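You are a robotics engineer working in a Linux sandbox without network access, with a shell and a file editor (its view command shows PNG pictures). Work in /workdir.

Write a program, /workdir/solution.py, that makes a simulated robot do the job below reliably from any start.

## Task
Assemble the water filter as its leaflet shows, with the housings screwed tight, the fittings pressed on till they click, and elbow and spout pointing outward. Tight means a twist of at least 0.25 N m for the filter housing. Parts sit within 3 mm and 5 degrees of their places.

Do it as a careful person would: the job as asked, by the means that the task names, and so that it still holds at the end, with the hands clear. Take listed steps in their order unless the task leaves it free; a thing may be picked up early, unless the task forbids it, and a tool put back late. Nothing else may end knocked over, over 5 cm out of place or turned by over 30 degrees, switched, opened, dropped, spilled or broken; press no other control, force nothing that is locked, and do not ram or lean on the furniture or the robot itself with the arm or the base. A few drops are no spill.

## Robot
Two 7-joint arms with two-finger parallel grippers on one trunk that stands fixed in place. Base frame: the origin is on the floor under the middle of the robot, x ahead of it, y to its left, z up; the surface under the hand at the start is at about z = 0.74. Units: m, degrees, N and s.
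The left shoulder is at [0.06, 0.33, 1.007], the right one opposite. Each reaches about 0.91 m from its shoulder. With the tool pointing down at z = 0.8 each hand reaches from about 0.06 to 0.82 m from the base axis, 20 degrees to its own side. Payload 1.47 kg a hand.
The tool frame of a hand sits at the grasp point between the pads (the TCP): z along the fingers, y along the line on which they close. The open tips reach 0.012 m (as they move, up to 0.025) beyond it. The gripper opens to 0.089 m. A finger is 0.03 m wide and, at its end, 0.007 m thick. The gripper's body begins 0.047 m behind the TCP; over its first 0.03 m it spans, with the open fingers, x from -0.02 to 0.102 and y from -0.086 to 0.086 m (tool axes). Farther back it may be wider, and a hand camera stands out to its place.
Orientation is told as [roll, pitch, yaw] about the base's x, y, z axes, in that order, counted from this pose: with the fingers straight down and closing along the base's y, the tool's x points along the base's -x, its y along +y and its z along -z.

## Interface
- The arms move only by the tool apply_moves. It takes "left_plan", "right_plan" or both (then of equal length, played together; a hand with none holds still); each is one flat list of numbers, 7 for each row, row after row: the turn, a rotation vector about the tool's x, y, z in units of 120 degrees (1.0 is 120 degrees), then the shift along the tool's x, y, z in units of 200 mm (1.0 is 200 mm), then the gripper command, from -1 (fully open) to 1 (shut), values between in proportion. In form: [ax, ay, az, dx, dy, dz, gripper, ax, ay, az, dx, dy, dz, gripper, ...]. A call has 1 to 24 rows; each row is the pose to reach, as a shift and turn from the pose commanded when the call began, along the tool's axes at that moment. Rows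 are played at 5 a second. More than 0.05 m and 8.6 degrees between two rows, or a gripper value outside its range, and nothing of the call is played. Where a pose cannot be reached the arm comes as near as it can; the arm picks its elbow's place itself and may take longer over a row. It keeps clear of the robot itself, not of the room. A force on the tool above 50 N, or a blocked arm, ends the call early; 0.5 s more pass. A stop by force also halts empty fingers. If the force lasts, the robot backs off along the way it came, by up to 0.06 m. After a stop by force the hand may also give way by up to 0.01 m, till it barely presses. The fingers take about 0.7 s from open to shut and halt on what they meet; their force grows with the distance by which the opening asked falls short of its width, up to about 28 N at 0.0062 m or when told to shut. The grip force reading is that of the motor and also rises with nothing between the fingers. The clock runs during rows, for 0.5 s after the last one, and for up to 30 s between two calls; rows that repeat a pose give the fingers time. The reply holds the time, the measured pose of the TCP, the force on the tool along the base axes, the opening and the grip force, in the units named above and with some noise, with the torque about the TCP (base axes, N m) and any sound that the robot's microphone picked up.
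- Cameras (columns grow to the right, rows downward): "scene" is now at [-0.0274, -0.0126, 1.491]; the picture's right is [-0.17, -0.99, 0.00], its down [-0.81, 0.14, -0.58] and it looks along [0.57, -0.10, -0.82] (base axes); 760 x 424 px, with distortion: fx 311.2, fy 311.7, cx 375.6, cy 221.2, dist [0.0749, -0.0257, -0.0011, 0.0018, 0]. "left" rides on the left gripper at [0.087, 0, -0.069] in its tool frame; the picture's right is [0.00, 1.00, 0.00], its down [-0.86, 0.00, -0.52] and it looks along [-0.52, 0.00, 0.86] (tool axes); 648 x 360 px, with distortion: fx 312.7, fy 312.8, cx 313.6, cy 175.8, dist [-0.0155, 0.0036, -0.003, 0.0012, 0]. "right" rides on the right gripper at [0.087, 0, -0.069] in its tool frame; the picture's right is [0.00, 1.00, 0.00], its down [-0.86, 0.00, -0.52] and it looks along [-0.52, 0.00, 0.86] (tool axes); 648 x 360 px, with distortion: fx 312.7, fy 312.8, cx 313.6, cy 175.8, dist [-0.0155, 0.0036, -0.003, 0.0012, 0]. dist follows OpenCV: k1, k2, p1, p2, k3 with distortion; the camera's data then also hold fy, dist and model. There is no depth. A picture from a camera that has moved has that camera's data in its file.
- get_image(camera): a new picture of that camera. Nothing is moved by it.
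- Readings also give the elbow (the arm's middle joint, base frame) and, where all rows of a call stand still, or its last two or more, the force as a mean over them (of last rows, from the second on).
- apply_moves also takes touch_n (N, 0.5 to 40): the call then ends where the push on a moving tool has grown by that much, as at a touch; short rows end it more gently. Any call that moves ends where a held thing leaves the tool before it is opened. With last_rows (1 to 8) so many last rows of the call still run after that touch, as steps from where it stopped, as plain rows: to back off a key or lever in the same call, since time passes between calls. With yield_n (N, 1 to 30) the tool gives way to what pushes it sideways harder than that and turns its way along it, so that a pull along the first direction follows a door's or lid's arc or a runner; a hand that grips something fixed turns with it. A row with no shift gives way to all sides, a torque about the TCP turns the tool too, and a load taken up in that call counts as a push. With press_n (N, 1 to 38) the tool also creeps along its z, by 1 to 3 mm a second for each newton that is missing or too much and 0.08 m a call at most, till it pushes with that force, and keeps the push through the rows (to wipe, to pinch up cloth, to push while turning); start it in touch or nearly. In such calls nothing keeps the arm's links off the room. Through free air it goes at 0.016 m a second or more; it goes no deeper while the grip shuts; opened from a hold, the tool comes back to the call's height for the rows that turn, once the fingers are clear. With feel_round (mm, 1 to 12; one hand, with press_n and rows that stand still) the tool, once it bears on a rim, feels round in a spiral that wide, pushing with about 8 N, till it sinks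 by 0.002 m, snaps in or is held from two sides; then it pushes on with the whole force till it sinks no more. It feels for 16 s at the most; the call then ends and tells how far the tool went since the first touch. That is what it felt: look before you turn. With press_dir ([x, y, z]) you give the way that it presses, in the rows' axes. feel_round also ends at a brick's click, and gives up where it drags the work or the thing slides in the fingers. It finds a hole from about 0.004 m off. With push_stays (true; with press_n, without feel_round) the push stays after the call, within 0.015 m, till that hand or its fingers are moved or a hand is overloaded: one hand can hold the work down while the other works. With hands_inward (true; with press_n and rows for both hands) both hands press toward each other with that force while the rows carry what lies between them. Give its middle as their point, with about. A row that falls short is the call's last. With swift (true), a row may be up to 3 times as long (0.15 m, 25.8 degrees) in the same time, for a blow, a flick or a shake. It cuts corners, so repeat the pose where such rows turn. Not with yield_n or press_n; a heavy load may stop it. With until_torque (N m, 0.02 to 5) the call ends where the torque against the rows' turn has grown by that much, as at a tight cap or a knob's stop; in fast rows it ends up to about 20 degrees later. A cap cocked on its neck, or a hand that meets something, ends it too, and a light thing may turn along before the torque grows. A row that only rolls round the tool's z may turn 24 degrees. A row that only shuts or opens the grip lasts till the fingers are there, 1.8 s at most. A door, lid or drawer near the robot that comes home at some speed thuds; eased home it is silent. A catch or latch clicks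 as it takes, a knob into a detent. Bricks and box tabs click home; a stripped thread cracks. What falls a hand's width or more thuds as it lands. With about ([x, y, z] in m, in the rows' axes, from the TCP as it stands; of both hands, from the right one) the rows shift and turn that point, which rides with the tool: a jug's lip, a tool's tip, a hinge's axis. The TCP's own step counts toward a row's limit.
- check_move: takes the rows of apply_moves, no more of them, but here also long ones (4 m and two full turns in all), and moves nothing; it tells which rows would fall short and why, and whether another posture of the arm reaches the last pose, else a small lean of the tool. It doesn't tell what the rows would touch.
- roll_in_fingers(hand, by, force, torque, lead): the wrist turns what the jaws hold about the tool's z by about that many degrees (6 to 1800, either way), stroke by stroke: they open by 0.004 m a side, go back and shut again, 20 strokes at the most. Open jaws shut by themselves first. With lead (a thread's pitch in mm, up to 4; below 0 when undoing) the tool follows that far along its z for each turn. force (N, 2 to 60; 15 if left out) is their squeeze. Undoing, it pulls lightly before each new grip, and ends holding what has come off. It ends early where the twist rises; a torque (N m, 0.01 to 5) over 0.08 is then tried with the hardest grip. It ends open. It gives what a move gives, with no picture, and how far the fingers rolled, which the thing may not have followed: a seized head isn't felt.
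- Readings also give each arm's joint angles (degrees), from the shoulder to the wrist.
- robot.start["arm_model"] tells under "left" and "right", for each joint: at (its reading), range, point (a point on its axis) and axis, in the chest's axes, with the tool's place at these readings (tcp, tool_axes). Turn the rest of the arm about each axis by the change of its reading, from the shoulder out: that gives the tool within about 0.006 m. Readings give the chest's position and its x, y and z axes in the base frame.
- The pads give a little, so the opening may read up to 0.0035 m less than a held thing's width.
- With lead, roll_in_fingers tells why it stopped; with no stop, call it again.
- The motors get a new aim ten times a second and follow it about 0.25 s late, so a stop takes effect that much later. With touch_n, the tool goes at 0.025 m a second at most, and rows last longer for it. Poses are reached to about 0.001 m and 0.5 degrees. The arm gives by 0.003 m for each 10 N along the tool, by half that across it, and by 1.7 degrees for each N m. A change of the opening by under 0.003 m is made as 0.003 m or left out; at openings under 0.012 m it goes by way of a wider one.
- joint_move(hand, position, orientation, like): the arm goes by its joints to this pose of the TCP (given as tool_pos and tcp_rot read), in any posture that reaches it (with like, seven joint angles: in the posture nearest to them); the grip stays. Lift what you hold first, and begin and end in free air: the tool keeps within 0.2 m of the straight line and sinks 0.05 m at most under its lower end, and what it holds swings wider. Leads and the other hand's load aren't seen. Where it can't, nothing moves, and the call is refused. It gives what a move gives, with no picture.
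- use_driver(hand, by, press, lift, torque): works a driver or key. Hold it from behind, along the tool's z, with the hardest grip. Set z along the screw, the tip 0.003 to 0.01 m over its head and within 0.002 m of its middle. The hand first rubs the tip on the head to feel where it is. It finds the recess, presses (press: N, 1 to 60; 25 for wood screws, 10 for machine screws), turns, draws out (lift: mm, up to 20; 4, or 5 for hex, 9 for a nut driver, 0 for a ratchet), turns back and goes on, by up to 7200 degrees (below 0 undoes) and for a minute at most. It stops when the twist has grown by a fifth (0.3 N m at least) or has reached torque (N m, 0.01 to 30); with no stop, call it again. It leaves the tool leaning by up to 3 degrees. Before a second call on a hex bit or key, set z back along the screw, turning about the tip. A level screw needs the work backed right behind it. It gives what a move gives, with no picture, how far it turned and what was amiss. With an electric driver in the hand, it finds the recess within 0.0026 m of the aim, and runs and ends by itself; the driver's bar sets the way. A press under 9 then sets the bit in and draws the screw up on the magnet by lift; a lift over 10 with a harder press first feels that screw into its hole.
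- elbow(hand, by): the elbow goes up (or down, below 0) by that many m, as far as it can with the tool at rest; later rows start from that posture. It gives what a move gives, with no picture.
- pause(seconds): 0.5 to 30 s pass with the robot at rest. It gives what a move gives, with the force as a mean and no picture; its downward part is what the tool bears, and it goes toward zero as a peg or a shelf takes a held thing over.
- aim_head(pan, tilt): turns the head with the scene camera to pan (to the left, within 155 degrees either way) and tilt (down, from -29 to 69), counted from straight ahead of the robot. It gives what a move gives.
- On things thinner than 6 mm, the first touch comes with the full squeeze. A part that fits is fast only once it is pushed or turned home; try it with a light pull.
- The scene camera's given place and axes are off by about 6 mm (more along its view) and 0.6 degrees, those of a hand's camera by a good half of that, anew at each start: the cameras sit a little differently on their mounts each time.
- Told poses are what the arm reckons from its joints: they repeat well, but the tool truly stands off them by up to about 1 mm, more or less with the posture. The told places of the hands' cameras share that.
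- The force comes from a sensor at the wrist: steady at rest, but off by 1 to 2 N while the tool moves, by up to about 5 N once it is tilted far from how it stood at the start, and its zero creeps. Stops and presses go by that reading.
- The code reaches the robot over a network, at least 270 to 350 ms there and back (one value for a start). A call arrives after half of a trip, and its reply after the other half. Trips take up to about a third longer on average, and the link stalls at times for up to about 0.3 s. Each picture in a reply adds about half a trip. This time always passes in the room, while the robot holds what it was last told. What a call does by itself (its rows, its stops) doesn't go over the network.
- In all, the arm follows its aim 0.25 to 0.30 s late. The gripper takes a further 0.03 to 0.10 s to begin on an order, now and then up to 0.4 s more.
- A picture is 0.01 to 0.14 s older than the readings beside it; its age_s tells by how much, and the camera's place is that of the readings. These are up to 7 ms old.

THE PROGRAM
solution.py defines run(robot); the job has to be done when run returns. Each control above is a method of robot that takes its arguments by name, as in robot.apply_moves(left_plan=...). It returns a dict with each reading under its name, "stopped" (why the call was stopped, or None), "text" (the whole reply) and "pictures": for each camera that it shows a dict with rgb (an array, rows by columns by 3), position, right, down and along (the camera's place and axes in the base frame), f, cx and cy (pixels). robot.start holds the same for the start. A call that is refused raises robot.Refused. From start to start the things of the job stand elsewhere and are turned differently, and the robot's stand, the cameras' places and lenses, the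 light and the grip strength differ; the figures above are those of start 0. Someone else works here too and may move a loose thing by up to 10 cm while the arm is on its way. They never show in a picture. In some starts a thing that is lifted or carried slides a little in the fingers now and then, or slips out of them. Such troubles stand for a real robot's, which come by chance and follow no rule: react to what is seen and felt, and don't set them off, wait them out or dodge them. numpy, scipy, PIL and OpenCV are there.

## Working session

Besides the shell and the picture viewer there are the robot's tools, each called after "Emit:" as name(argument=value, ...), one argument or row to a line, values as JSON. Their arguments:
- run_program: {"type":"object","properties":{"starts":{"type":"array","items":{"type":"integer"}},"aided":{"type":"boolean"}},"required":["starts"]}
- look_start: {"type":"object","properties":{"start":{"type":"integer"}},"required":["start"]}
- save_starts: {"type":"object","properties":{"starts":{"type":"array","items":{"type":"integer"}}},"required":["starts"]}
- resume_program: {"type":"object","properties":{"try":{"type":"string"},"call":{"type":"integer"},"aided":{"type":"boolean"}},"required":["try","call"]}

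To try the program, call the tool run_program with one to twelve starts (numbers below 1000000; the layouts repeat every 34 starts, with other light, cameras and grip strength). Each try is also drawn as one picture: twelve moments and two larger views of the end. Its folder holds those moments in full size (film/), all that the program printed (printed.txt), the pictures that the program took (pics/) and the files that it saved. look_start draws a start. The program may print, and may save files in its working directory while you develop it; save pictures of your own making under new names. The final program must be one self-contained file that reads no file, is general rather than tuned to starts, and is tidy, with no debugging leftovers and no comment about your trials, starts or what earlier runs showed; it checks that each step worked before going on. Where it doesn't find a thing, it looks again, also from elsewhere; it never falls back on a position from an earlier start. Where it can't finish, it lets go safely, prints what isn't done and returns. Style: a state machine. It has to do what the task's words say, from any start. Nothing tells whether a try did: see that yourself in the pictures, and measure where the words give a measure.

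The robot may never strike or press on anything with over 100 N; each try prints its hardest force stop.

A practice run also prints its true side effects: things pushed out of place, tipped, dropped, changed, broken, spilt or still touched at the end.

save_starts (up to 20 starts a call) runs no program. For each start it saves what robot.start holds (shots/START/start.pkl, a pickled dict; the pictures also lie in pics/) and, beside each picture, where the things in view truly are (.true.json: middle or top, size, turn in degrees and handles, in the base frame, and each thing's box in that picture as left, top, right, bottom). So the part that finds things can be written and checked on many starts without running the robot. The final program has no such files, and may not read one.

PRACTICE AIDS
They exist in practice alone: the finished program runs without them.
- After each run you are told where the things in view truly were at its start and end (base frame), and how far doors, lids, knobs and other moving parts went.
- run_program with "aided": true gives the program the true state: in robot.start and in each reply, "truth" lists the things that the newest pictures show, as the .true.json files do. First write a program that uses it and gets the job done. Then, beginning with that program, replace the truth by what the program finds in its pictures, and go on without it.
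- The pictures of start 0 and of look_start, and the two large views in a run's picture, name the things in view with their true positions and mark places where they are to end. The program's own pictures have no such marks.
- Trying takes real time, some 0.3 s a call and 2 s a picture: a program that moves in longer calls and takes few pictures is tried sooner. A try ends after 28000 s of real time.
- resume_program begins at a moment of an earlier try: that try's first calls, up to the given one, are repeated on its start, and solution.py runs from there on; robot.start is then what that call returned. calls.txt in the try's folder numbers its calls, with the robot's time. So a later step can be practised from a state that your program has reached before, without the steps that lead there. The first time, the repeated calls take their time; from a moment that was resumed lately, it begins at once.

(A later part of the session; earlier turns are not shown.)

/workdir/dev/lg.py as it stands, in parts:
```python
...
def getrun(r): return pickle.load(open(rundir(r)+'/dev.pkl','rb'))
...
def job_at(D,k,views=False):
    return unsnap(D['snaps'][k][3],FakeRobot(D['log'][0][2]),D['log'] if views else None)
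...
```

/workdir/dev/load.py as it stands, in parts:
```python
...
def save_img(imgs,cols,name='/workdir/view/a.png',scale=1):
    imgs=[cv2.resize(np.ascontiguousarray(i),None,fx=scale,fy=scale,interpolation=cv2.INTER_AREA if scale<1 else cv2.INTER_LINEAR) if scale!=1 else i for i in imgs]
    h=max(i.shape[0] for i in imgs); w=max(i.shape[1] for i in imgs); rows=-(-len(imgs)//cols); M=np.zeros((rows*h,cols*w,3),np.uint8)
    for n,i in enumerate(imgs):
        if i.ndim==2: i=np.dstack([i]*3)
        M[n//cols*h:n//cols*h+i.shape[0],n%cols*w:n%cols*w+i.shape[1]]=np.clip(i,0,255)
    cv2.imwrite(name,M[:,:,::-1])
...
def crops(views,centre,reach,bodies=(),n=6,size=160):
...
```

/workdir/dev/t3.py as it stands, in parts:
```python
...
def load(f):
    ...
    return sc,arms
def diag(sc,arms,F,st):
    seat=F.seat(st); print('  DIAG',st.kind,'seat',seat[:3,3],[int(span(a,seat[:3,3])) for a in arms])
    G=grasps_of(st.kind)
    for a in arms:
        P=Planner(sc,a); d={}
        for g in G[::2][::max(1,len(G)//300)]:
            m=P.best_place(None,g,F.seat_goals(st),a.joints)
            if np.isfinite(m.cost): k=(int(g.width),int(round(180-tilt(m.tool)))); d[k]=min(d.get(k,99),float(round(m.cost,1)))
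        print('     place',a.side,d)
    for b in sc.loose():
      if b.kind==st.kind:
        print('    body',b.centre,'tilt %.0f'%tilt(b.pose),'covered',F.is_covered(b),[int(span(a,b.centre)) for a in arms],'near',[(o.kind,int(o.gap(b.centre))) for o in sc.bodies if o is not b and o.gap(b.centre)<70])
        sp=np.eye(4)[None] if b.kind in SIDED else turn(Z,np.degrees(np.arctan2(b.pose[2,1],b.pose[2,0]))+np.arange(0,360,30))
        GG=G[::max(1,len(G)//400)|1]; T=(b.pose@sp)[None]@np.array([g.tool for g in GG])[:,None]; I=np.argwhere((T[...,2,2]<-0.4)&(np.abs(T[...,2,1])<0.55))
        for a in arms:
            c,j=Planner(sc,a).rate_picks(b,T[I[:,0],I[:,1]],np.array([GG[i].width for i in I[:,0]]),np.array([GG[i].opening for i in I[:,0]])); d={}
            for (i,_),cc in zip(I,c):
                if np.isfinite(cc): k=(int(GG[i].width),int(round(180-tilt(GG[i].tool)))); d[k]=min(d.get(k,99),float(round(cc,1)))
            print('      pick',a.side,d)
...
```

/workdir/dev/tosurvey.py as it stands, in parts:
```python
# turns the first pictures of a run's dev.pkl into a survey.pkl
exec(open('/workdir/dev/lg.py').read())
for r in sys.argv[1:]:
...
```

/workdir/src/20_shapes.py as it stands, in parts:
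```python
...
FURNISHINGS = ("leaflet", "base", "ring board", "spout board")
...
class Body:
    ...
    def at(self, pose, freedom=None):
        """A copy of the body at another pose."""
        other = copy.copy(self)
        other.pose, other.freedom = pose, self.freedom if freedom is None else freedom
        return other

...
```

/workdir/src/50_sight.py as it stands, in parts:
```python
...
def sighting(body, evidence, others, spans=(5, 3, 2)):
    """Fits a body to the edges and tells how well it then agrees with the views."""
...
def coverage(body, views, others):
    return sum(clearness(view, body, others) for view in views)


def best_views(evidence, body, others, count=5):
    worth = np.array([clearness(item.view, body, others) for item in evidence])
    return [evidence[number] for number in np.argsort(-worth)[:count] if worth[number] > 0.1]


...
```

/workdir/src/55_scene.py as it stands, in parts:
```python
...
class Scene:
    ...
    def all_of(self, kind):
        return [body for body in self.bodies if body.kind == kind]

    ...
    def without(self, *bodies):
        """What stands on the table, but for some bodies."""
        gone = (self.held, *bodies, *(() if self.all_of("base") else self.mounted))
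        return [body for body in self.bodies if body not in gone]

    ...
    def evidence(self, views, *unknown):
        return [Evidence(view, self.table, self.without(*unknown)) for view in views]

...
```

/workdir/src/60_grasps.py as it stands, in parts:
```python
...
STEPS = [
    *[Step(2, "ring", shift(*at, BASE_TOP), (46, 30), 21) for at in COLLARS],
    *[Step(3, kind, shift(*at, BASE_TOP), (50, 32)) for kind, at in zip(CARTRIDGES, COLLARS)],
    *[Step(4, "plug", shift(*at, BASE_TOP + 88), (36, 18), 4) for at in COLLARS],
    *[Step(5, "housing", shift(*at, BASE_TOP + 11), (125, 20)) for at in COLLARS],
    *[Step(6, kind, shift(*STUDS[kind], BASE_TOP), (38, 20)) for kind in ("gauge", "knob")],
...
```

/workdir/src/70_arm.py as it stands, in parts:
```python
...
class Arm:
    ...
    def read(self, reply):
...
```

```bash
cd /workdir && sed -n 425,460p runs/023_start79/trace.txt | grep -v -E "held sup|base sup" | cut -c1-170; cat > /tmp/a.py <<'E'
exec(open('/workdir/dev/lg.py').read())
_t=open('/workdir/dev/t3.py').read(); exec(_t[_t.index('def diag'):_t.index('def dry')])
D=getrun('023_start79'); job=job_at(D,186); print(job.scene.table, job.scene.all_of('elbow')[0].pose, dict(job.foreman.detours)); diag(job.scene,job.arms,job.foreman,STEPS[14])
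print([(b.kind,b.centre) for b in job.scene.without() if b.kind in FURNISHINGS+('spout',)])
d=pickle.load(open(glob.glob('/workdir/runs/*start45/survey_found.pkl')[0],'rb')); print(d['table'],[p for k,p,f in d['bodies'] if k=='elbow'])
E
python /tmp/a.py | cut -c1-250
```

```text
     ! 628 apply_moves {'press_n': 18} ['heard: snap']
     {'press_n': 18} turned -0 moved [-0.3  0.1 -1.7] F [-6.2 -2.1 16.4] Tz 0.07 w 28.1
  1325 s call 628 snap 175 release height 0.6 F [-5.8 -2.7 16.3] w 28.1
  1330 s call 632 snap 176 check 
     confirm knob True sup 0.91 match 0.41 [-0.9 -0.8 -1.2] [-0.6  1.4  0. ] truth-est [0.9 1.4 1.2] tilt 0/2
  1332 s call 634 snap 177 decide 
     cpu 30 s
== right spout step 15 cost 1.0 lean 0/0 w12 at [ 450.1 -486.3  836.2] tilt 0
  1332 s call 634 snap 178 reach 
     route room 35 3
     confirm spout True sup 0.61 match 0.58 [ 0.5  0.2 -0. ] [-0.1  0.2  0. ] 
  1370 s call 640 snap 179 grasp 
  1382 s call 644 snap 180 carry  w 11.9
     route room 35 None
     route room 20 3
  1388 s call 647 snap 181 align 
  1399 s call 655 snap 182 insert 
     ! 656 apply_moves {'touch_n': 4} ['stopped in row 12 (right hand): the force on the tool changed by as much as was asked']
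  1402 s call 656 snap 183 press height 3.5 F [ 0.2 -0.7  0.5]
     {'press_n': 18} turned -0 moved [ 1.1  1.  -0.8] F [-3.3 -4.7 15.6] Tz 0.03 w 11.9
     ! 658 apply_moves {'press_n': 26} ['heard: snap']
     {'press_n': 26} turned 0 moved [ 0.2 -0.6 -0.8] F [-4.8 -8.1 24.5] Tz 0.02 w 11.9
  1408 s call 658 snap 184 release height 1.7 F [-4.4 -8.5 24.9] w 11.9
  1413 s call 662 snap 185 check 
     confirm spout True sup 0.66 match 0.01 [-1.6 -1.1 -1. ] [-0.  -0.3  1.1] 
  1415 s call 664 snap 186 decide 
     cpu 28 s
  1415 s call 664 snap 187 give_up missing []
  1415 s call 664 snap 188 finish 
Not done: elbow (stage 7)
[[ 255. -760.]
 [1045.  480.]] [[   0.2   -1.    -0.   674.4]
 [   1.     0.2    0.  -258.2]
 [  -0.    -0.     1.   740. ]
 [   0.     0.     0.     1. ]] {Step(stage=2, kind='ring', seat=array([[ 1.,  0.,  0., 87.],
       [ 0.,  1.,  0., 32.],
       [ 0.,  0.,  1., 36.],
       [ 0.,  0.,  0.,  1.]]), stops=(46, 30), slack=21): 1, <__main__.Body object at 0x7f38dab2a8b0>: 1}
  DIAG elbow seat [529.7 -74.8 776. ] [620, 534]
     place left {(20, 15): 1.5, (20, 0): 2.4, (20, 30): 2.8, (44, 60): 4.2, (44, 75): 4.5, (44, 45): 1.5, (44, 15): 1.9}
     place right {(20, 15): 0.7, (20, 0): 2.6, (20, 30): 1.9, (44, 45): 1.9, (44, 15): 2.0}
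    body [ 677.3 -246.6  756. ] tilt 0 covered False [844, 622] near [('leaflet', 10)]
      pick left {}
      pick right {}
[('leaflet', array([741.1, -83.6, 875.6])), ('base', array([ 424.1, -123.4,  771. ])), ('ring board', array([461.9, 156.2, 751. ])), ('spout board', array([ 460.1, -445. ,  757. ])), ('spout', array([286.5, -71.7, 864.2]))]
[[ 255. -765.]
 [1045.  475.]] [array([[   0.6,   -0. ,   -0.8,  473.5],
       [   0.8,   -0.1,    0.5, -640.8],
       [  -0.1,   -1. ,   -0. ,  750.5],
       [   0. ,    0. ,    0. ,    1. ]])]
```

```bash
cd /workdir && grep -n "find elbow\|hunt" runs/023_start79/trace.txt | head; cat > /tmp/a.py <<'E'
exec(open('/workdir/dev/lg.py').read())
D=getrun('023_start79'); job=job_at(D,1,True); e=job.scene.all_of('elbow'); print([x.centre for x in e], len(job.views))
if not e:
    k=[i for i,s in enumerate(D['snaps']) if s[0]=='decide' and job_at(D,i).scene.all_of('elbow')][0]; job=job_at(D,k,True); e=job.scene.all_of('elbow'); print(k)
e=e[0]; ev=best_views(job.scene.evidence(job.views,e),e,job.scene.without(e)); print(sighting(e.at(e.pose),ev,job.scene.without(e))[:3],coverage(e,job.views,job.scene.without(e)))
L=job.scene.all_of('leaflet')
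save_img(crops(job.views,e.centre,50,[e]+L,size=210)+crops(job.views,np.array([466,-620,749.]),50,[],size=210),6)
E
python /tmp/a.py | cut -c1-250
```

```text
9:    54 s call 32 snap 2 hunt missing ['carbon', 'knob']
13:   104 s call 42 snap 4 hunt missing ['knob']
208:   594 s call 300 snap 88 hunt missing ['plug']
404:  1268 s call 593 snap 167 hunt missing ['knob']
[array([ 677.3, -246.6,  756. ])] 12
(np.float64(0.35603392584607674), np.float64(0.3472996737119509), np.float32(0.5116497)) 1.7599457665414853
```

View /workdir/view/a.png

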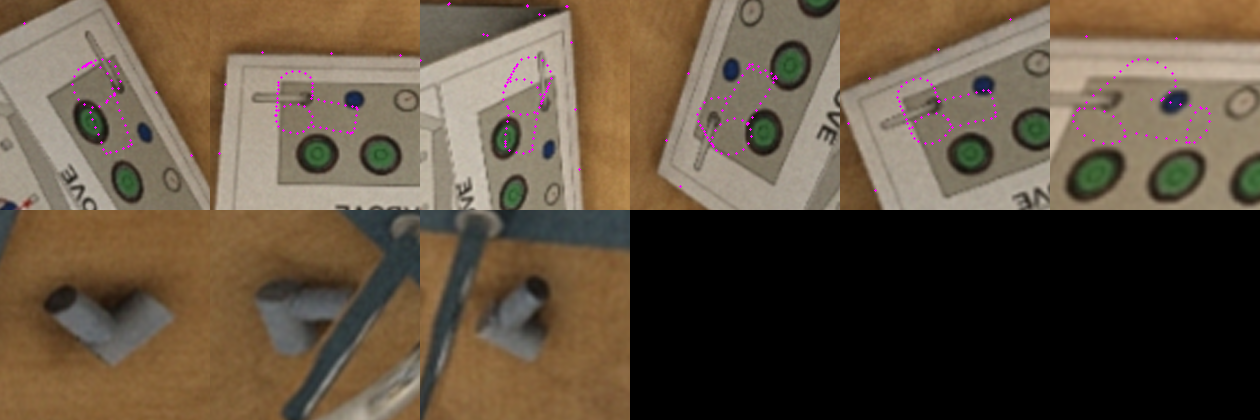

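```bash
cd /workdir; wc -l src/*; cat /tmp/t3a.txt /tmp/t3b.txt | grep -E "XXX|NOROUTE|Error|Traceback" | head -40; ps aux | grep python | head
```

```text
    18 src/00_head.py
   115 src/10_geometry.py
   188 src/20_shapes.py
   154 src/30_kinematics.py
   182 src/40_camera.py
   375 src/50_sight.py
   193 src/55_scene.py
   112 src/60_grasps.py
   245 src/65_planner.py
   171 src/68_tasks.py
   110 src/70_arm.py
   517 src/80_job.py
  2380 total
agent     7915  0.0  0.0   4320  2640 ?        S    10:57   0:00 grep python
```

```bash
cd /workdir; cat src/00_head* src/10_geometry* src/20_shapes* src/30_kinematics*
```

```text
"""Assembles the water filter shown on the leaflet.

The program is a state machine (see `Job`).  It builds a model of the table from the hand
cameras, plans every pick and placement against that model, and checks each step by touch,
sound or sight before it goes on.  Lengths are in millimetres and angles in degrees; they are
converted only where the robot is called.
"""
import copy
import functools
import heapq
import itertools
from collections import Counter, defaultdict, namedtuple
from dataclasses import dataclass

import cv2
import numpy as np
from scipy import ndimage
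from scipy.spatial.transform import Rotation


# --------------------------------------------------------------------------------------------
# Geometry: poses are 4 x 4 matrices, and most helpers also take stacks of them
# --------------------------------------------------------------------------------------------

X, Y, Z = np.eye(3)


def frame(rotation=np.eye(3), origin=(0, 0, 0)):
    rotation, origin = np.asarray(rotation, float), np.asarray(origin, float)
    pose = np.zeros(np.broadcast_shapes(rotation.shape[:-2], origin.shape[:-1]) + (4, 4))
    pose[..., :3, :3], pose[..., :3, 3], pose[..., 3, 3] = rotation, origin, 1
    return pose


def shift(x=0, y=0, z=0):
    return frame(origin=np.stack(np.broadcast_arrays(x, y, z), -1))


def spin(vector):
    """The pose that turns about the origin by a rotation vector."""
    vector = np.asarray(vector, float)
    matrix = Rotation.from_rotvec(vector.reshape(-1, 3), degrees=True).as_matrix()
    return frame(matrix.reshape(vector.shape[:-1] + (3, 3)))


def turn(axis, angle):
    return spin(np.multiply.outer(angle, axis))


def inverse(pose):
    return np.linalg.inv(pose)


def moved(pose, points):
    return np.asarray(points, float) @ np.swapaxes(pose[..., :3, :3], -1, -2) + pose[..., None, :3, 3]


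def point_of(pose, point):
    return pose[..., :3, :3] @ np.asarray(point, float) + pose[..., :3, 3]


def raised(pose, height):
    return shift(z=height) @ pose


def norm(vectors):
    return np.linalg.norm(vectors, axis=-1)


def unit(vectors):
    return vectors / np.maximum(norm(vectors), 1e-9)[..., None]


def angle_between(a, b):
    return np.degrees(np.arccos(np.clip(np.sum(unit(a) * unit(b), -1), -1, 1)))


def rotation_vector(pose):
    vector = Rotation.from_matrix(pose[..., :3, :3].reshape(-1, 3, 3)).as_rotvec(degrees=True)
    return vector.reshape(pose.shape[:-2] + (3,))


def swing(a, b):
    """The smallest rotation that takes direction a to direction b."""
    axis = np.cross(a, b)
    if norm(axis) < 1e-9:
        axis = np.cross(a, X if abs(a[0]) < 0.9 else Y)
    return turn(unit(axis), angle_between(a, b))


def turned_about(pose, rotation, pivot):
    return frame(origin=pivot) @ rotation @ frame(origin=-np.asarray(pivot)) @ pose


def blend(start, end, shares):
    """Poses on the straight way from one pose to another."""
    step = inverse(start) @ end
    return start @ frame(spin(np.outer(shares, rotation_vector(step)))[:, :3, :3],
                         np.outer(shares, step[:3, 3]))


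def azimuth_of(vector):
    return np.degrees(np.arctan2(vector[..., 1], vector[..., 0]))


def heading(pose):
    return azimuth_of(pose[..., 0])


def tilt(pose):
    return angle_between(pose[..., :3, 2], Z)


def wrapped(angle):
    return (angle + 180) % 360 - 180


def grid(*axes):
    return np.stack(np.meshgrid(*axes, indexing="ij"), -1).reshape(-1, len(axes)).astype(float)


def robust_step(slope, target, weight, values):
    """The robust least-squares step of some values, which are counted in spreads about zero."""
    step = np.zeros(len(values))
    for scale in (2.0, 1.0, 0.6, 0.6):
        robust = weight / (1 + ((slope @ step - target) / scale) ** 2)
        step = np.linalg.solve(slope.T @ (slope * robust[:, None]) + np.eye(len(values)), slope.T @ (robust * target) - values)
    return step


def circle(count):
    angles = np.arange(count) * 2 * np.pi / count
    return np.stack([np.cos(angles), np.sin(angles), 0 * angles], 1)


# --------------------------------------------------------------------------------------------
# Shapes of the things on the table, each built of rods and slabs
# --------------------------------------------------------------------------------------------

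TABLE, TABLE_SIZE = 740.0, (790, 1240)
Solid = namedtuple("Solid", "pose half is_round bore colour")


def rod(radius, bottom, top, colour, pose=np.eye(4), bore=0.0):
    return Solid(pose @ shift(z=(bottom + top) / 2), np.array([radius, radius, (top - bottom) / 2]), True, bore, colour)


def slab(length, width, bottom, top, colour, pose=np.eye(4)):
    return Solid(pose @ shift(z=(bottom + top) / 2), np.array([length, width, top - bottom]) / 2, False, 0.0, colour)


def gap_to(solid, pose, points):
    """Signed distances of points from a solid that belongs to a body at this pose."""
    place = pose @ solid.pose
    local = np.abs((points - place[:3, 3]) @ place[:3, :3])
    if solid.is_round:
        radial = np.hypot(local[..., 0], local[..., 1])
        sides = [np.maximum(radial - solid.half[0], solid.bore - radial) if solid.bore else radial - solid.half[0],
                 local[..., 2] - solid.half[2]]
    else:
        sides = [local[..., i] - solid.half[i] for i in range(3)]
    return np.sqrt(sum(np.maximum(side, 0) ** 2 for side in sides)) + np.minimum(np.maximum.reduce(sides), 0)


def ray_entry(solid, pose, origin, directions):
    """How far along each direction a ray from the origin enters the solid; infinite on a miss."""
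    place = pose @ solid.pose
    start, way = (origin - place[:3, 3]) @ place[:3, :3], directions @ place[:3, :3] + 1e-12
    ends = (np.array([-solid.half, solid.half]) - start)[:, None] / way
    enter, leave = ends.min(0), ends.max(0)
    if not solid.is_round:
        enter, leave = enter.max(1), leave.min(1)
        return np.where((enter < leave) & (leave > 0), enter, np.inf)
    square = np.sum(way[:, :2] ** 2, 1)
    nearest = -(way[:, :2] @ start[:2]) / square
    miss = start[:2] @ start[:2] / square - nearest ** 2
    outer, inner = (np.sqrt(np.maximum(r ** 2 / square - miss, 0)) for r in (solid.half[0], solid.bore))
    enter, leave = np.maximum(enter[:, 2], nearest - outer), np.minimum(leave[:, 2], nearest + outer)
    enter = np.where(np.abs(enter - nearest) < inner, nearest + inner, enter)
    return np.where((enter < leave) & (leave > 0), enter, np.inf)


def skin(solid, spacing):
    """Points on the surface of a solid, in the frame of its body."""
    def steps(half):
        return np.linspace(-half, half, int(np.ceil(2 * half / spacing)) + 1)

    if solid.is_round:
        radius, height = solid.half[0], solid.half[2]
        rings = [(radius, z) for z in steps(height)]
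        rings += [(r, z) for r in np.arange(radius - spacing, solid.bore, -spacing) for z in (-height, height)]
        points = np.vstack([circle(max(6, int(2 * np.pi * r / spacing))) * r + z * Z for r, z in rings])
    else:
        points = grid(*map(steps, solid.half))
        points = points[np.isclose(np.abs(points), solid.half).any(1)]
    return moved(solid.pose, points)


def hull(solid):
    """Points that span a solid, in the frame of its body."""
    if solid.is_round:
        return moved(solid.pose, np.vstack([circle(24) + Z, circle(24) - Z]) * solid.half)
    return moved(solid.pose, grid(*[np.linspace(-half, half, 2 + int(half / 25)) for half in solid.half]))


def outline(solid, eye, spacing):
    """Points and directions of the edges that a solid may show to an eye, in its body's frame."""
    def steps(half):
        count = max(1, min(40, int(2 * half / spacing)))
        return ((np.arange(count) + 0.5) / count * 2 - 1) * half

    eye, pieces = point_of(inverse(solid.pose), eye), []
    if solid.is_round:
        radius, height = solid.half[0], solid.half[2]
        if height > 1:
            aside = np.degrees(np.arccos(min(1, radius / max(norm(eye[:2]), 1e-6))))
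            for angle in azimuth_of(eye) + np.array([-aside, aside]):
                pieces.append((moved(turn(Z, angle), grid([radius], [0], steps(height))), Z))
        for r, z in itertools.product({radius, solid.bore} - {0}, (-height, height)):
            ring = circle(int(np.clip(2 * np.pi * r / spacing, 6, 60)))
            pieces.append((ring * r + z * Z, np.cross(Z, ring)))
    else:
        for axis in range(3):
            spans = [steps(half) if i == axis else (-half, half) for i, half in enumerate(solid.half)]
            pieces.append((grid(*spans), np.eye(3)[axis]))
    points = np.vstack([points for points, _ in pieces])
    ways = np.vstack([np.broadcast_to(way, points.shape) for points, way in pieces])
    return moved(solid.pose, points), ways @ solid.pose[:3, :3].T


BASE_TOP = 36.0
COLLARS = [(-87, 32), (0, 32), (87, 32)]
STUDS = {"elbow": (-105, -50), "gauge": (-40, -50), "knob": (35, -50), "spout": (105, -50)}
STUD_HEIGHT = 14.0
SPOUT_HOLDER = shift(-10, -74, 8)
SPOUT_BEND = [rod(6, -6, 6, "chrome", shift(35, 0, 135) @ turn(Y, angle) @ shift(-35)) for angle in range(9, 180, 18)]

SHAPES = {
    "ring": [rod(28.4, 0, 5.4, "red", bore=23.7)],
    "sediment": [rod(18.8, 0, 100, "white")],
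    "carbon": [rod(18.8, 0, 100, "black")],
    "resin": [rod(18.8, 0, 100, "orange")],
    "plug": [rod(17.7, 12, 16.2, "green"), rod(4.7, 0, 12, "green"), rod(7.6, 16.2, 30, "green")],
    "housing": [rod(26, 0, 95, "glass"), rod(28, 95, 116, "blue"), rod(26, 116, 124, "glass")],
    "gauge": [rod(17, 34, 34.3, "white"), rod(17, 21, 34, "chrome"), rod(8, 0, 21, "chrome")],
    "knob": [rod(13.7, 0, 24, "blue"), rod(4.5, -0.15, 0.05, "black")],
    "elbow": [rod(10, 0, 32, "grey"), rod(7.5, 6, 34, "grey", shift(z=23) @ turn(Y, 90))],
    "spout": [rod(6, 30, 135, "chrome"), rod(10, 0, 30, "chrome"), *SPOUT_BEND, rod(6, 123, 135, "chrome", shift(70))],
    "base": [slab(279, 149, 0, BASE_TOP, "white"),
             *[rod(22.4, BASE_TOP, BASE_TOP + 19.3, "white", shift(*at), bore=20) for at in COLLARS],
             *[rod(17, BASE_TOP, BASE_TOP + 0.1, colour, shift(*at)) for colour, at in zip(("black", "orange"), COLLARS[1:])],
             *[rod(5, BASE_TOP, BASE_TOP + 26, "white", shift(*at)) for at in COLLARS],
             *[rod(radius, BASE_TOP, BASE_TOP + STUD_HEIGHT, "chrome", shift(*at))
               for radius, at in zip((4.5, 3.5, 4, 5), STUDS.values())]],
    "ring board": [slab(269, 239, 0, 8, "teal"), slab(32, 180, 8, 22, "teal", shift(-4.5)),
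                   *[slab(7, 60, 8, 16, "teal", shift(x, y)) for x in (-104, -76) for y in (-87, 0, 87)]],
    "spout board": [slab(269, 239, 0, 8, "teal"), rod(13, 0, 26, "teal", SPOUT_HOLDER, bore=10),
                    *[rod(4, 8, 20, "teal", shift(-95, y)) for y in (-70, 0, 70)]],
    "leaflet": [slab(3, 430, 0, 318, "paper", turn(Y, 31.5)), slab(166, 430, 0, 2, "paper", shift(83))],
}
FURNISHINGS = ("leaflet", "base", "ring board", "spout board")
FLAT, FREE = np.array([1.0, 1, 0, 0, 0, 1]), np.ones(6)


def whole_skin(solids):
    return np.vstack([skin(solid, 6 if max(solid.half) < 100 else 25) for solid in solids])


SKINS = {kind: whole_skin(solids) for kind, solids in SHAPES.items()}


class Body:
    """A thing in the robot's model of the table.  `freedom` tells along and about which axes
    its pose may be uncertain."""

    def __init__(self, kind, pose, solids=None, freedom=FREE):
        self.kind, self.pose = kind, pose
        self.freedom = FLAT if kind in FURNISHINGS else freedom
        self.solids = solids or SHAPES[kind]
        self.skin = whole_skin(self.solids) if solids else SKINS[kind]
        self.middle, self.half = (self.skin.max(0) + self.skin.min(0)) / 2, np.ptp(self.skin, axis=0) / 2
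        self.reach = norm(self.skin - self.middle).max()

    def at(self, pose, freedom=None):
        """A copy of the body at another pose."""
        other = copy.copy(self)
        other.pose, other.freedom = pose, self.freedom if freedom is None else freedom
        return other

    @property
    def centre(self):
        return point_of(self.pose, self.middle)

    @property
    def bottom(self):
        return moved(self.pose, self.skin)[:, 2].min()

    def faces(self, end):
        """Which points of the skin look along the body's axis, or against it."""
        return self.gap(moved(self.pose, self.skin + end * Z)) > 0.3

    def gap(self, points):
        return np.min([gap_to(solid, self.pose, points) for solid in self.solids], 0)

    def ball_gaps(self, balls, far):
        """The gap to each of an array of balls; those that are surely far off count as `far`."""
        boxed = np.abs((balls[..., :3] - self.centre) @ self.pose[:3, :3]) - self.half
        near = (boxed < (balls[..., 3:] + far)).all(-1)
        gaps = np.full(near.shape, float(far))
        gaps[near] = np.minimum(self.gap(balls[near][:, :3]) - balls[near][:, 3], far)
        return gaps

    def hides(self, eye, points):
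        """Which of the points the body hides from an eye."""
        rays, hidden = unit(points - eye), np.zeros(len(points), bool)
        near = norm(np.cross(rays, self.centre - eye)) < self.reach + 3
        if near.any():
            entry = np.min([ray_entry(solid._replace(half=solid.half - 0.1, bore=solid.bore and solid.bore + 0.1),
                                      self.pose, eye, rays[near]) for solid in self.solids], 0)
            hidden[near] = entry < norm(points[near] - eye) - 0.3
        return hidden


# --------------------------------------------------------------------------------------------
# The robot's own shape and joints
# --------------------------------------------------------------------------------------------

FULL_OPENING = 89.0
TOOL_DOWN = frame(np.diag([-1.0, 1.0, -1.0]))
CAMERA_IN_TOOL = shift(86.7, 0, -69.6) @ turn(Y, -31.13) @ turn(Z, 90)


def tip_depth(opening):
    """How far the finger tips stand beyond the TCP: the fingers swing on links."""
    return np.sqrt(55 ** 2 - (opening / 2 - 9) ** 2) - 29.2


def balls(points, radius):
    points = np.atleast_2d(np.asarray(points, float))
    return np.c_[points, np.full(len(points), float(radius))]


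def finger_balls(opening):
    """The pads of both fingers as rows of (x, y, z, radius) in the tool frame."""
    inner, tip = opening / 2, tip_depth(opening)
    across = np.linspace(-14, 14, 5)
    finger = np.vstack([balls(grid(across, [inner + 1, inner + 6], tip - np.array([1, 8, 15])), 1),
                        balls(grid(across[::2] * 0.75, [inner + 5], tip - np.array([23, 31, 39])), 5)])
    return np.vstack([finger, finger * (1, -1, 1, 1)])


def palm_balls(opening):
    """The rest of the hand, with a margin: finger links, body, camera and wrist."""
    inner, tip = opening / 2, tip_depth(opening)
    links = np.vstack([balls(grid([-6, 6], [inner + 9], [tip - 48]), 9),
                       balls([(0, inner + 16, tip - 58), (0, inner + 25, tip - 68),
                              (0, inner + 32, tip - 80), (0, inner / 2 + 38, -88)], 10)])
    return np.vstack([links, links * (1, -1, 1, 1),
                      balls(grid([-12, 0, 12], np.linspace(-42, 42, 7), [-57]), 10),
                      balls(grid([0], [-27, 0, 27], [-80]), 25),
                      balls(grid([0], [-18, 18], [-108]), 32),
                      balls(grid([0], [-8, 8], [-140]), 38),
                      balls(grid([0], [0], [-170, -200, -230]), 40),
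                      balls(grid([-46], [-8, 8], [-94, -108]), 14),
                      balls(grid([93], [-10, 10], [-82]), 20),
                      balls([(70, 0, -100), (48, 0, -114)], 16)]) + (0, 0, 0, 3)


@functools.cache
def hand_balls(opening):
    return np.vstack([finger_balls(opening), palm_balls(opening)])


def finger_body(tool, opening):
    """The fingers as they stand in their own camera's way, drawn a little too large."""
    tip = tip_depth(opening)
    return Body("fingers", tool, [slab(33, thick, tip - back, tip - front, "black", shift(y=side * (opening + thick) / 2))
                                  for thick, back, front in ((9, 17, -1.5), (12, 38, 15), (21, 75, 37)) for side in (-1, 1)])


def placed_balls(poses, local):
    """Balls given in a frame, for each of a stack of poses of that frame."""
    centres = moved(poses, local[..., :3])
    return np.concatenate([centres, np.broadcast_to(local[..., 3:], centres.shape[:-1] + (1,))], -1)


class Chain:
    """Forward and inverse kinematics of one arm, with the elbow kept over the shoulder."""

    SOLVED = [0, 1, 3, 4, 5, 6]

    def __init__(self, start, side):
        model = start["arm_model"][side]
        chest = frame(np.transpose(start["chest axes"]), 1000 * np.array(start["chest position"]))
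        self.zero = np.array(model["at"], float)
        self.limits = np.array(model["range"], float)
        self.points = moved(chest, 1000 * np.array(model["point"]))
        self.axes = unit(np.array(model["axis"]) @ chest[:3, :3].T)
        self.tool = chest @ frame(Rotation.from_matrix(np.transpose(model["tool_axes"])).as_matrix(),
                                  1000 * np.array(model["tcp"]))
        self.shoulder = self.points[0]

    def forward(self, joints):
        """Tool poses, joint points and joint axes for a stack of joint angles."""
        change = np.radians(np.atleast_2d(joints) - self.zero)
        rotation, origin = np.tile(np.eye(3), (len(change), 1, 1)), np.zeros((len(change), 3))
        points, axes = [], []
        for point, axis, angle in zip(self.points, self.axes, change.T[:, :, None, None]):
            cross = np.cross(np.eye(3), axis)
            points.append(rotation @ point + origin)
            axes.append(rotation @ axis)
            rotation = rotation @ (np.eye(3) + np.sin(angle) * cross + (1 - np.cos(angle)) * (cross @ cross))
            origin = points[-1] - rotation @ point
        return frame(rotation, origin) @ self.tool, np.stack(points, 1), np.stack(axes, 1)

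    def descend(self, goals, joints, rounds=14):
        """Damped least squares from the given joint angles; also returns the miss in mm."""
        joints = np.array(np.broadcast_to(joints, (len(goals), 7)), float)
        for _ in range(rounds + 1):
            tools, points, axes = self.forward(joints)
            miss = np.c_[goals[:, :3, 3] - tools[:, :3, 3],
                         200 * np.radians(rotation_vector(goals @ inverse(tools)))]
            slope = np.concatenate([np.cross(axes, tools[:, None, :3, 3] - points), 200 * axes], 2)
            slope = slope[:, self.SOLVED]
            step = np.linalg.solve(slope @ slope.swapaxes(1, 2) + 60 * np.eye(6), slope @ miss[..., None])[..., 0]
            step[:, :5] *= np.minimum(1, 0.5 / np.abs(step[:, :5]).max(1, initial=1e-9))[:, None]
            joints[:, self.SOLVED] += np.degrees(step)
            joints[:, 3] = np.clip(joints[:, 3], 28, 180)
        return joints, norm(miss)

    def strain(self, joints, miss=0.0):
        """How awkward a posture is; infinite where it should not be used."""
        bend, roll, wrist, twist = joints[..., 3], *np.abs(np.moveaxis(joints[..., 4:], -1, 0))
        excess = [(62 - bend) / 10, (bend - 150) / 10, (roll - 90) / 20, (35 - wrist) / 10,
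                  (twist - 145) / 12, (joints[..., 5] - 125) / 15]
        usable = ((joints > self.limits[:, 0] + 6) & (joints < self.limits[:, 1] - 6)).all(-1)
        usable &= (miss < 1) & (bend > 40) & (wrist > 12) & (roll < 140) & (np.abs(joints[..., 0]) < 110)
        return np.where(usable, np.sum(np.maximum(excess, 0) ** 2, 0), np.inf)

    def solve(self, goals):
        """The easiest posture for each of a stack of tool poses, and its strain."""
        best, strain = np.zeros((len(goals), 7)), np.full(len(goals), np.inf)
        wrist = goals[:, :3, 3] - 247 * goals[:, :3, 2] - self.shoulder
        for bend in (70, -40):
            todo = np.flatnonzero((strain > 1) & (norm(wrist) < 730) & ((bend > 0) | (goals[:, 2, 2] > -0.93)))
            if len(todo) == 0:
                continue
            seed = np.tile([0.0, 10, 0, 110, 0, bend, 0], (len(todo), 1))
            seed[:, 0] = azimuth_of(wrist[todo]) * np.sign(self.axes[0, 2])
            tools, _, axes = self.forward(seed)
            seed[:, 6] = heading(inverse(tools) @ goals[todo]) * np.sum(axes[:, 6] * tools[:, :3, 2], 1)
            joints, miss = self.descend(goals[todo], seed)
            joints = wrapped(joints)
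            found = self.strain(joints, miss)
            better = found < strain[todo]
            best[todo[better]], strain[todo[better]] = joints[better], found[better]
        return best, strain

    def bulk(self, joints):
        """Upper arm, forearm, wrist and hand as large balls, for a stack of postures."""
        tools, points, axes = self.forward(joints)
        shoulder, elbow, wrist = points[:, 0], points[:, 3], points[:, 5]
        bend = wrist + axes[:, 4] * np.sum((elbow - wrist) * axes[:, 4], 1)[:, None] * 0.7
        flange = point_of(tools, (0, 0, -247))
        runs = [(shoulder, elbow, 4, 68), (elbow, bend, 3, 62), (bend, wrist, 5, 50), (wrist, flange, 2, 52),
                (flange, point_of(tools, (30, 0, -20)), 3, 95)]
        return np.stack([np.c_[a + (b - a) * share, np.full(len(a), radius)]
                         for a, b, count, radius in runs for share in np.linspace(0, 1, count + 1)[1:]], 1)


def looking_at(target, distance, azimuth, lean):
    """The tool pose whose camera looks at a point, leaning from the vertical toward an azimuth."""
    tool = turn(Z, azimuth) @ turn(Y, 31.13 - np.asarray(lean)) @ TOOL_DOWN
    camera = tool @ CAMERA_IN_TOOL
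    return frame(origin=np.asarray(target) - point_of(camera, (0, 0, distance))) @ tool
```

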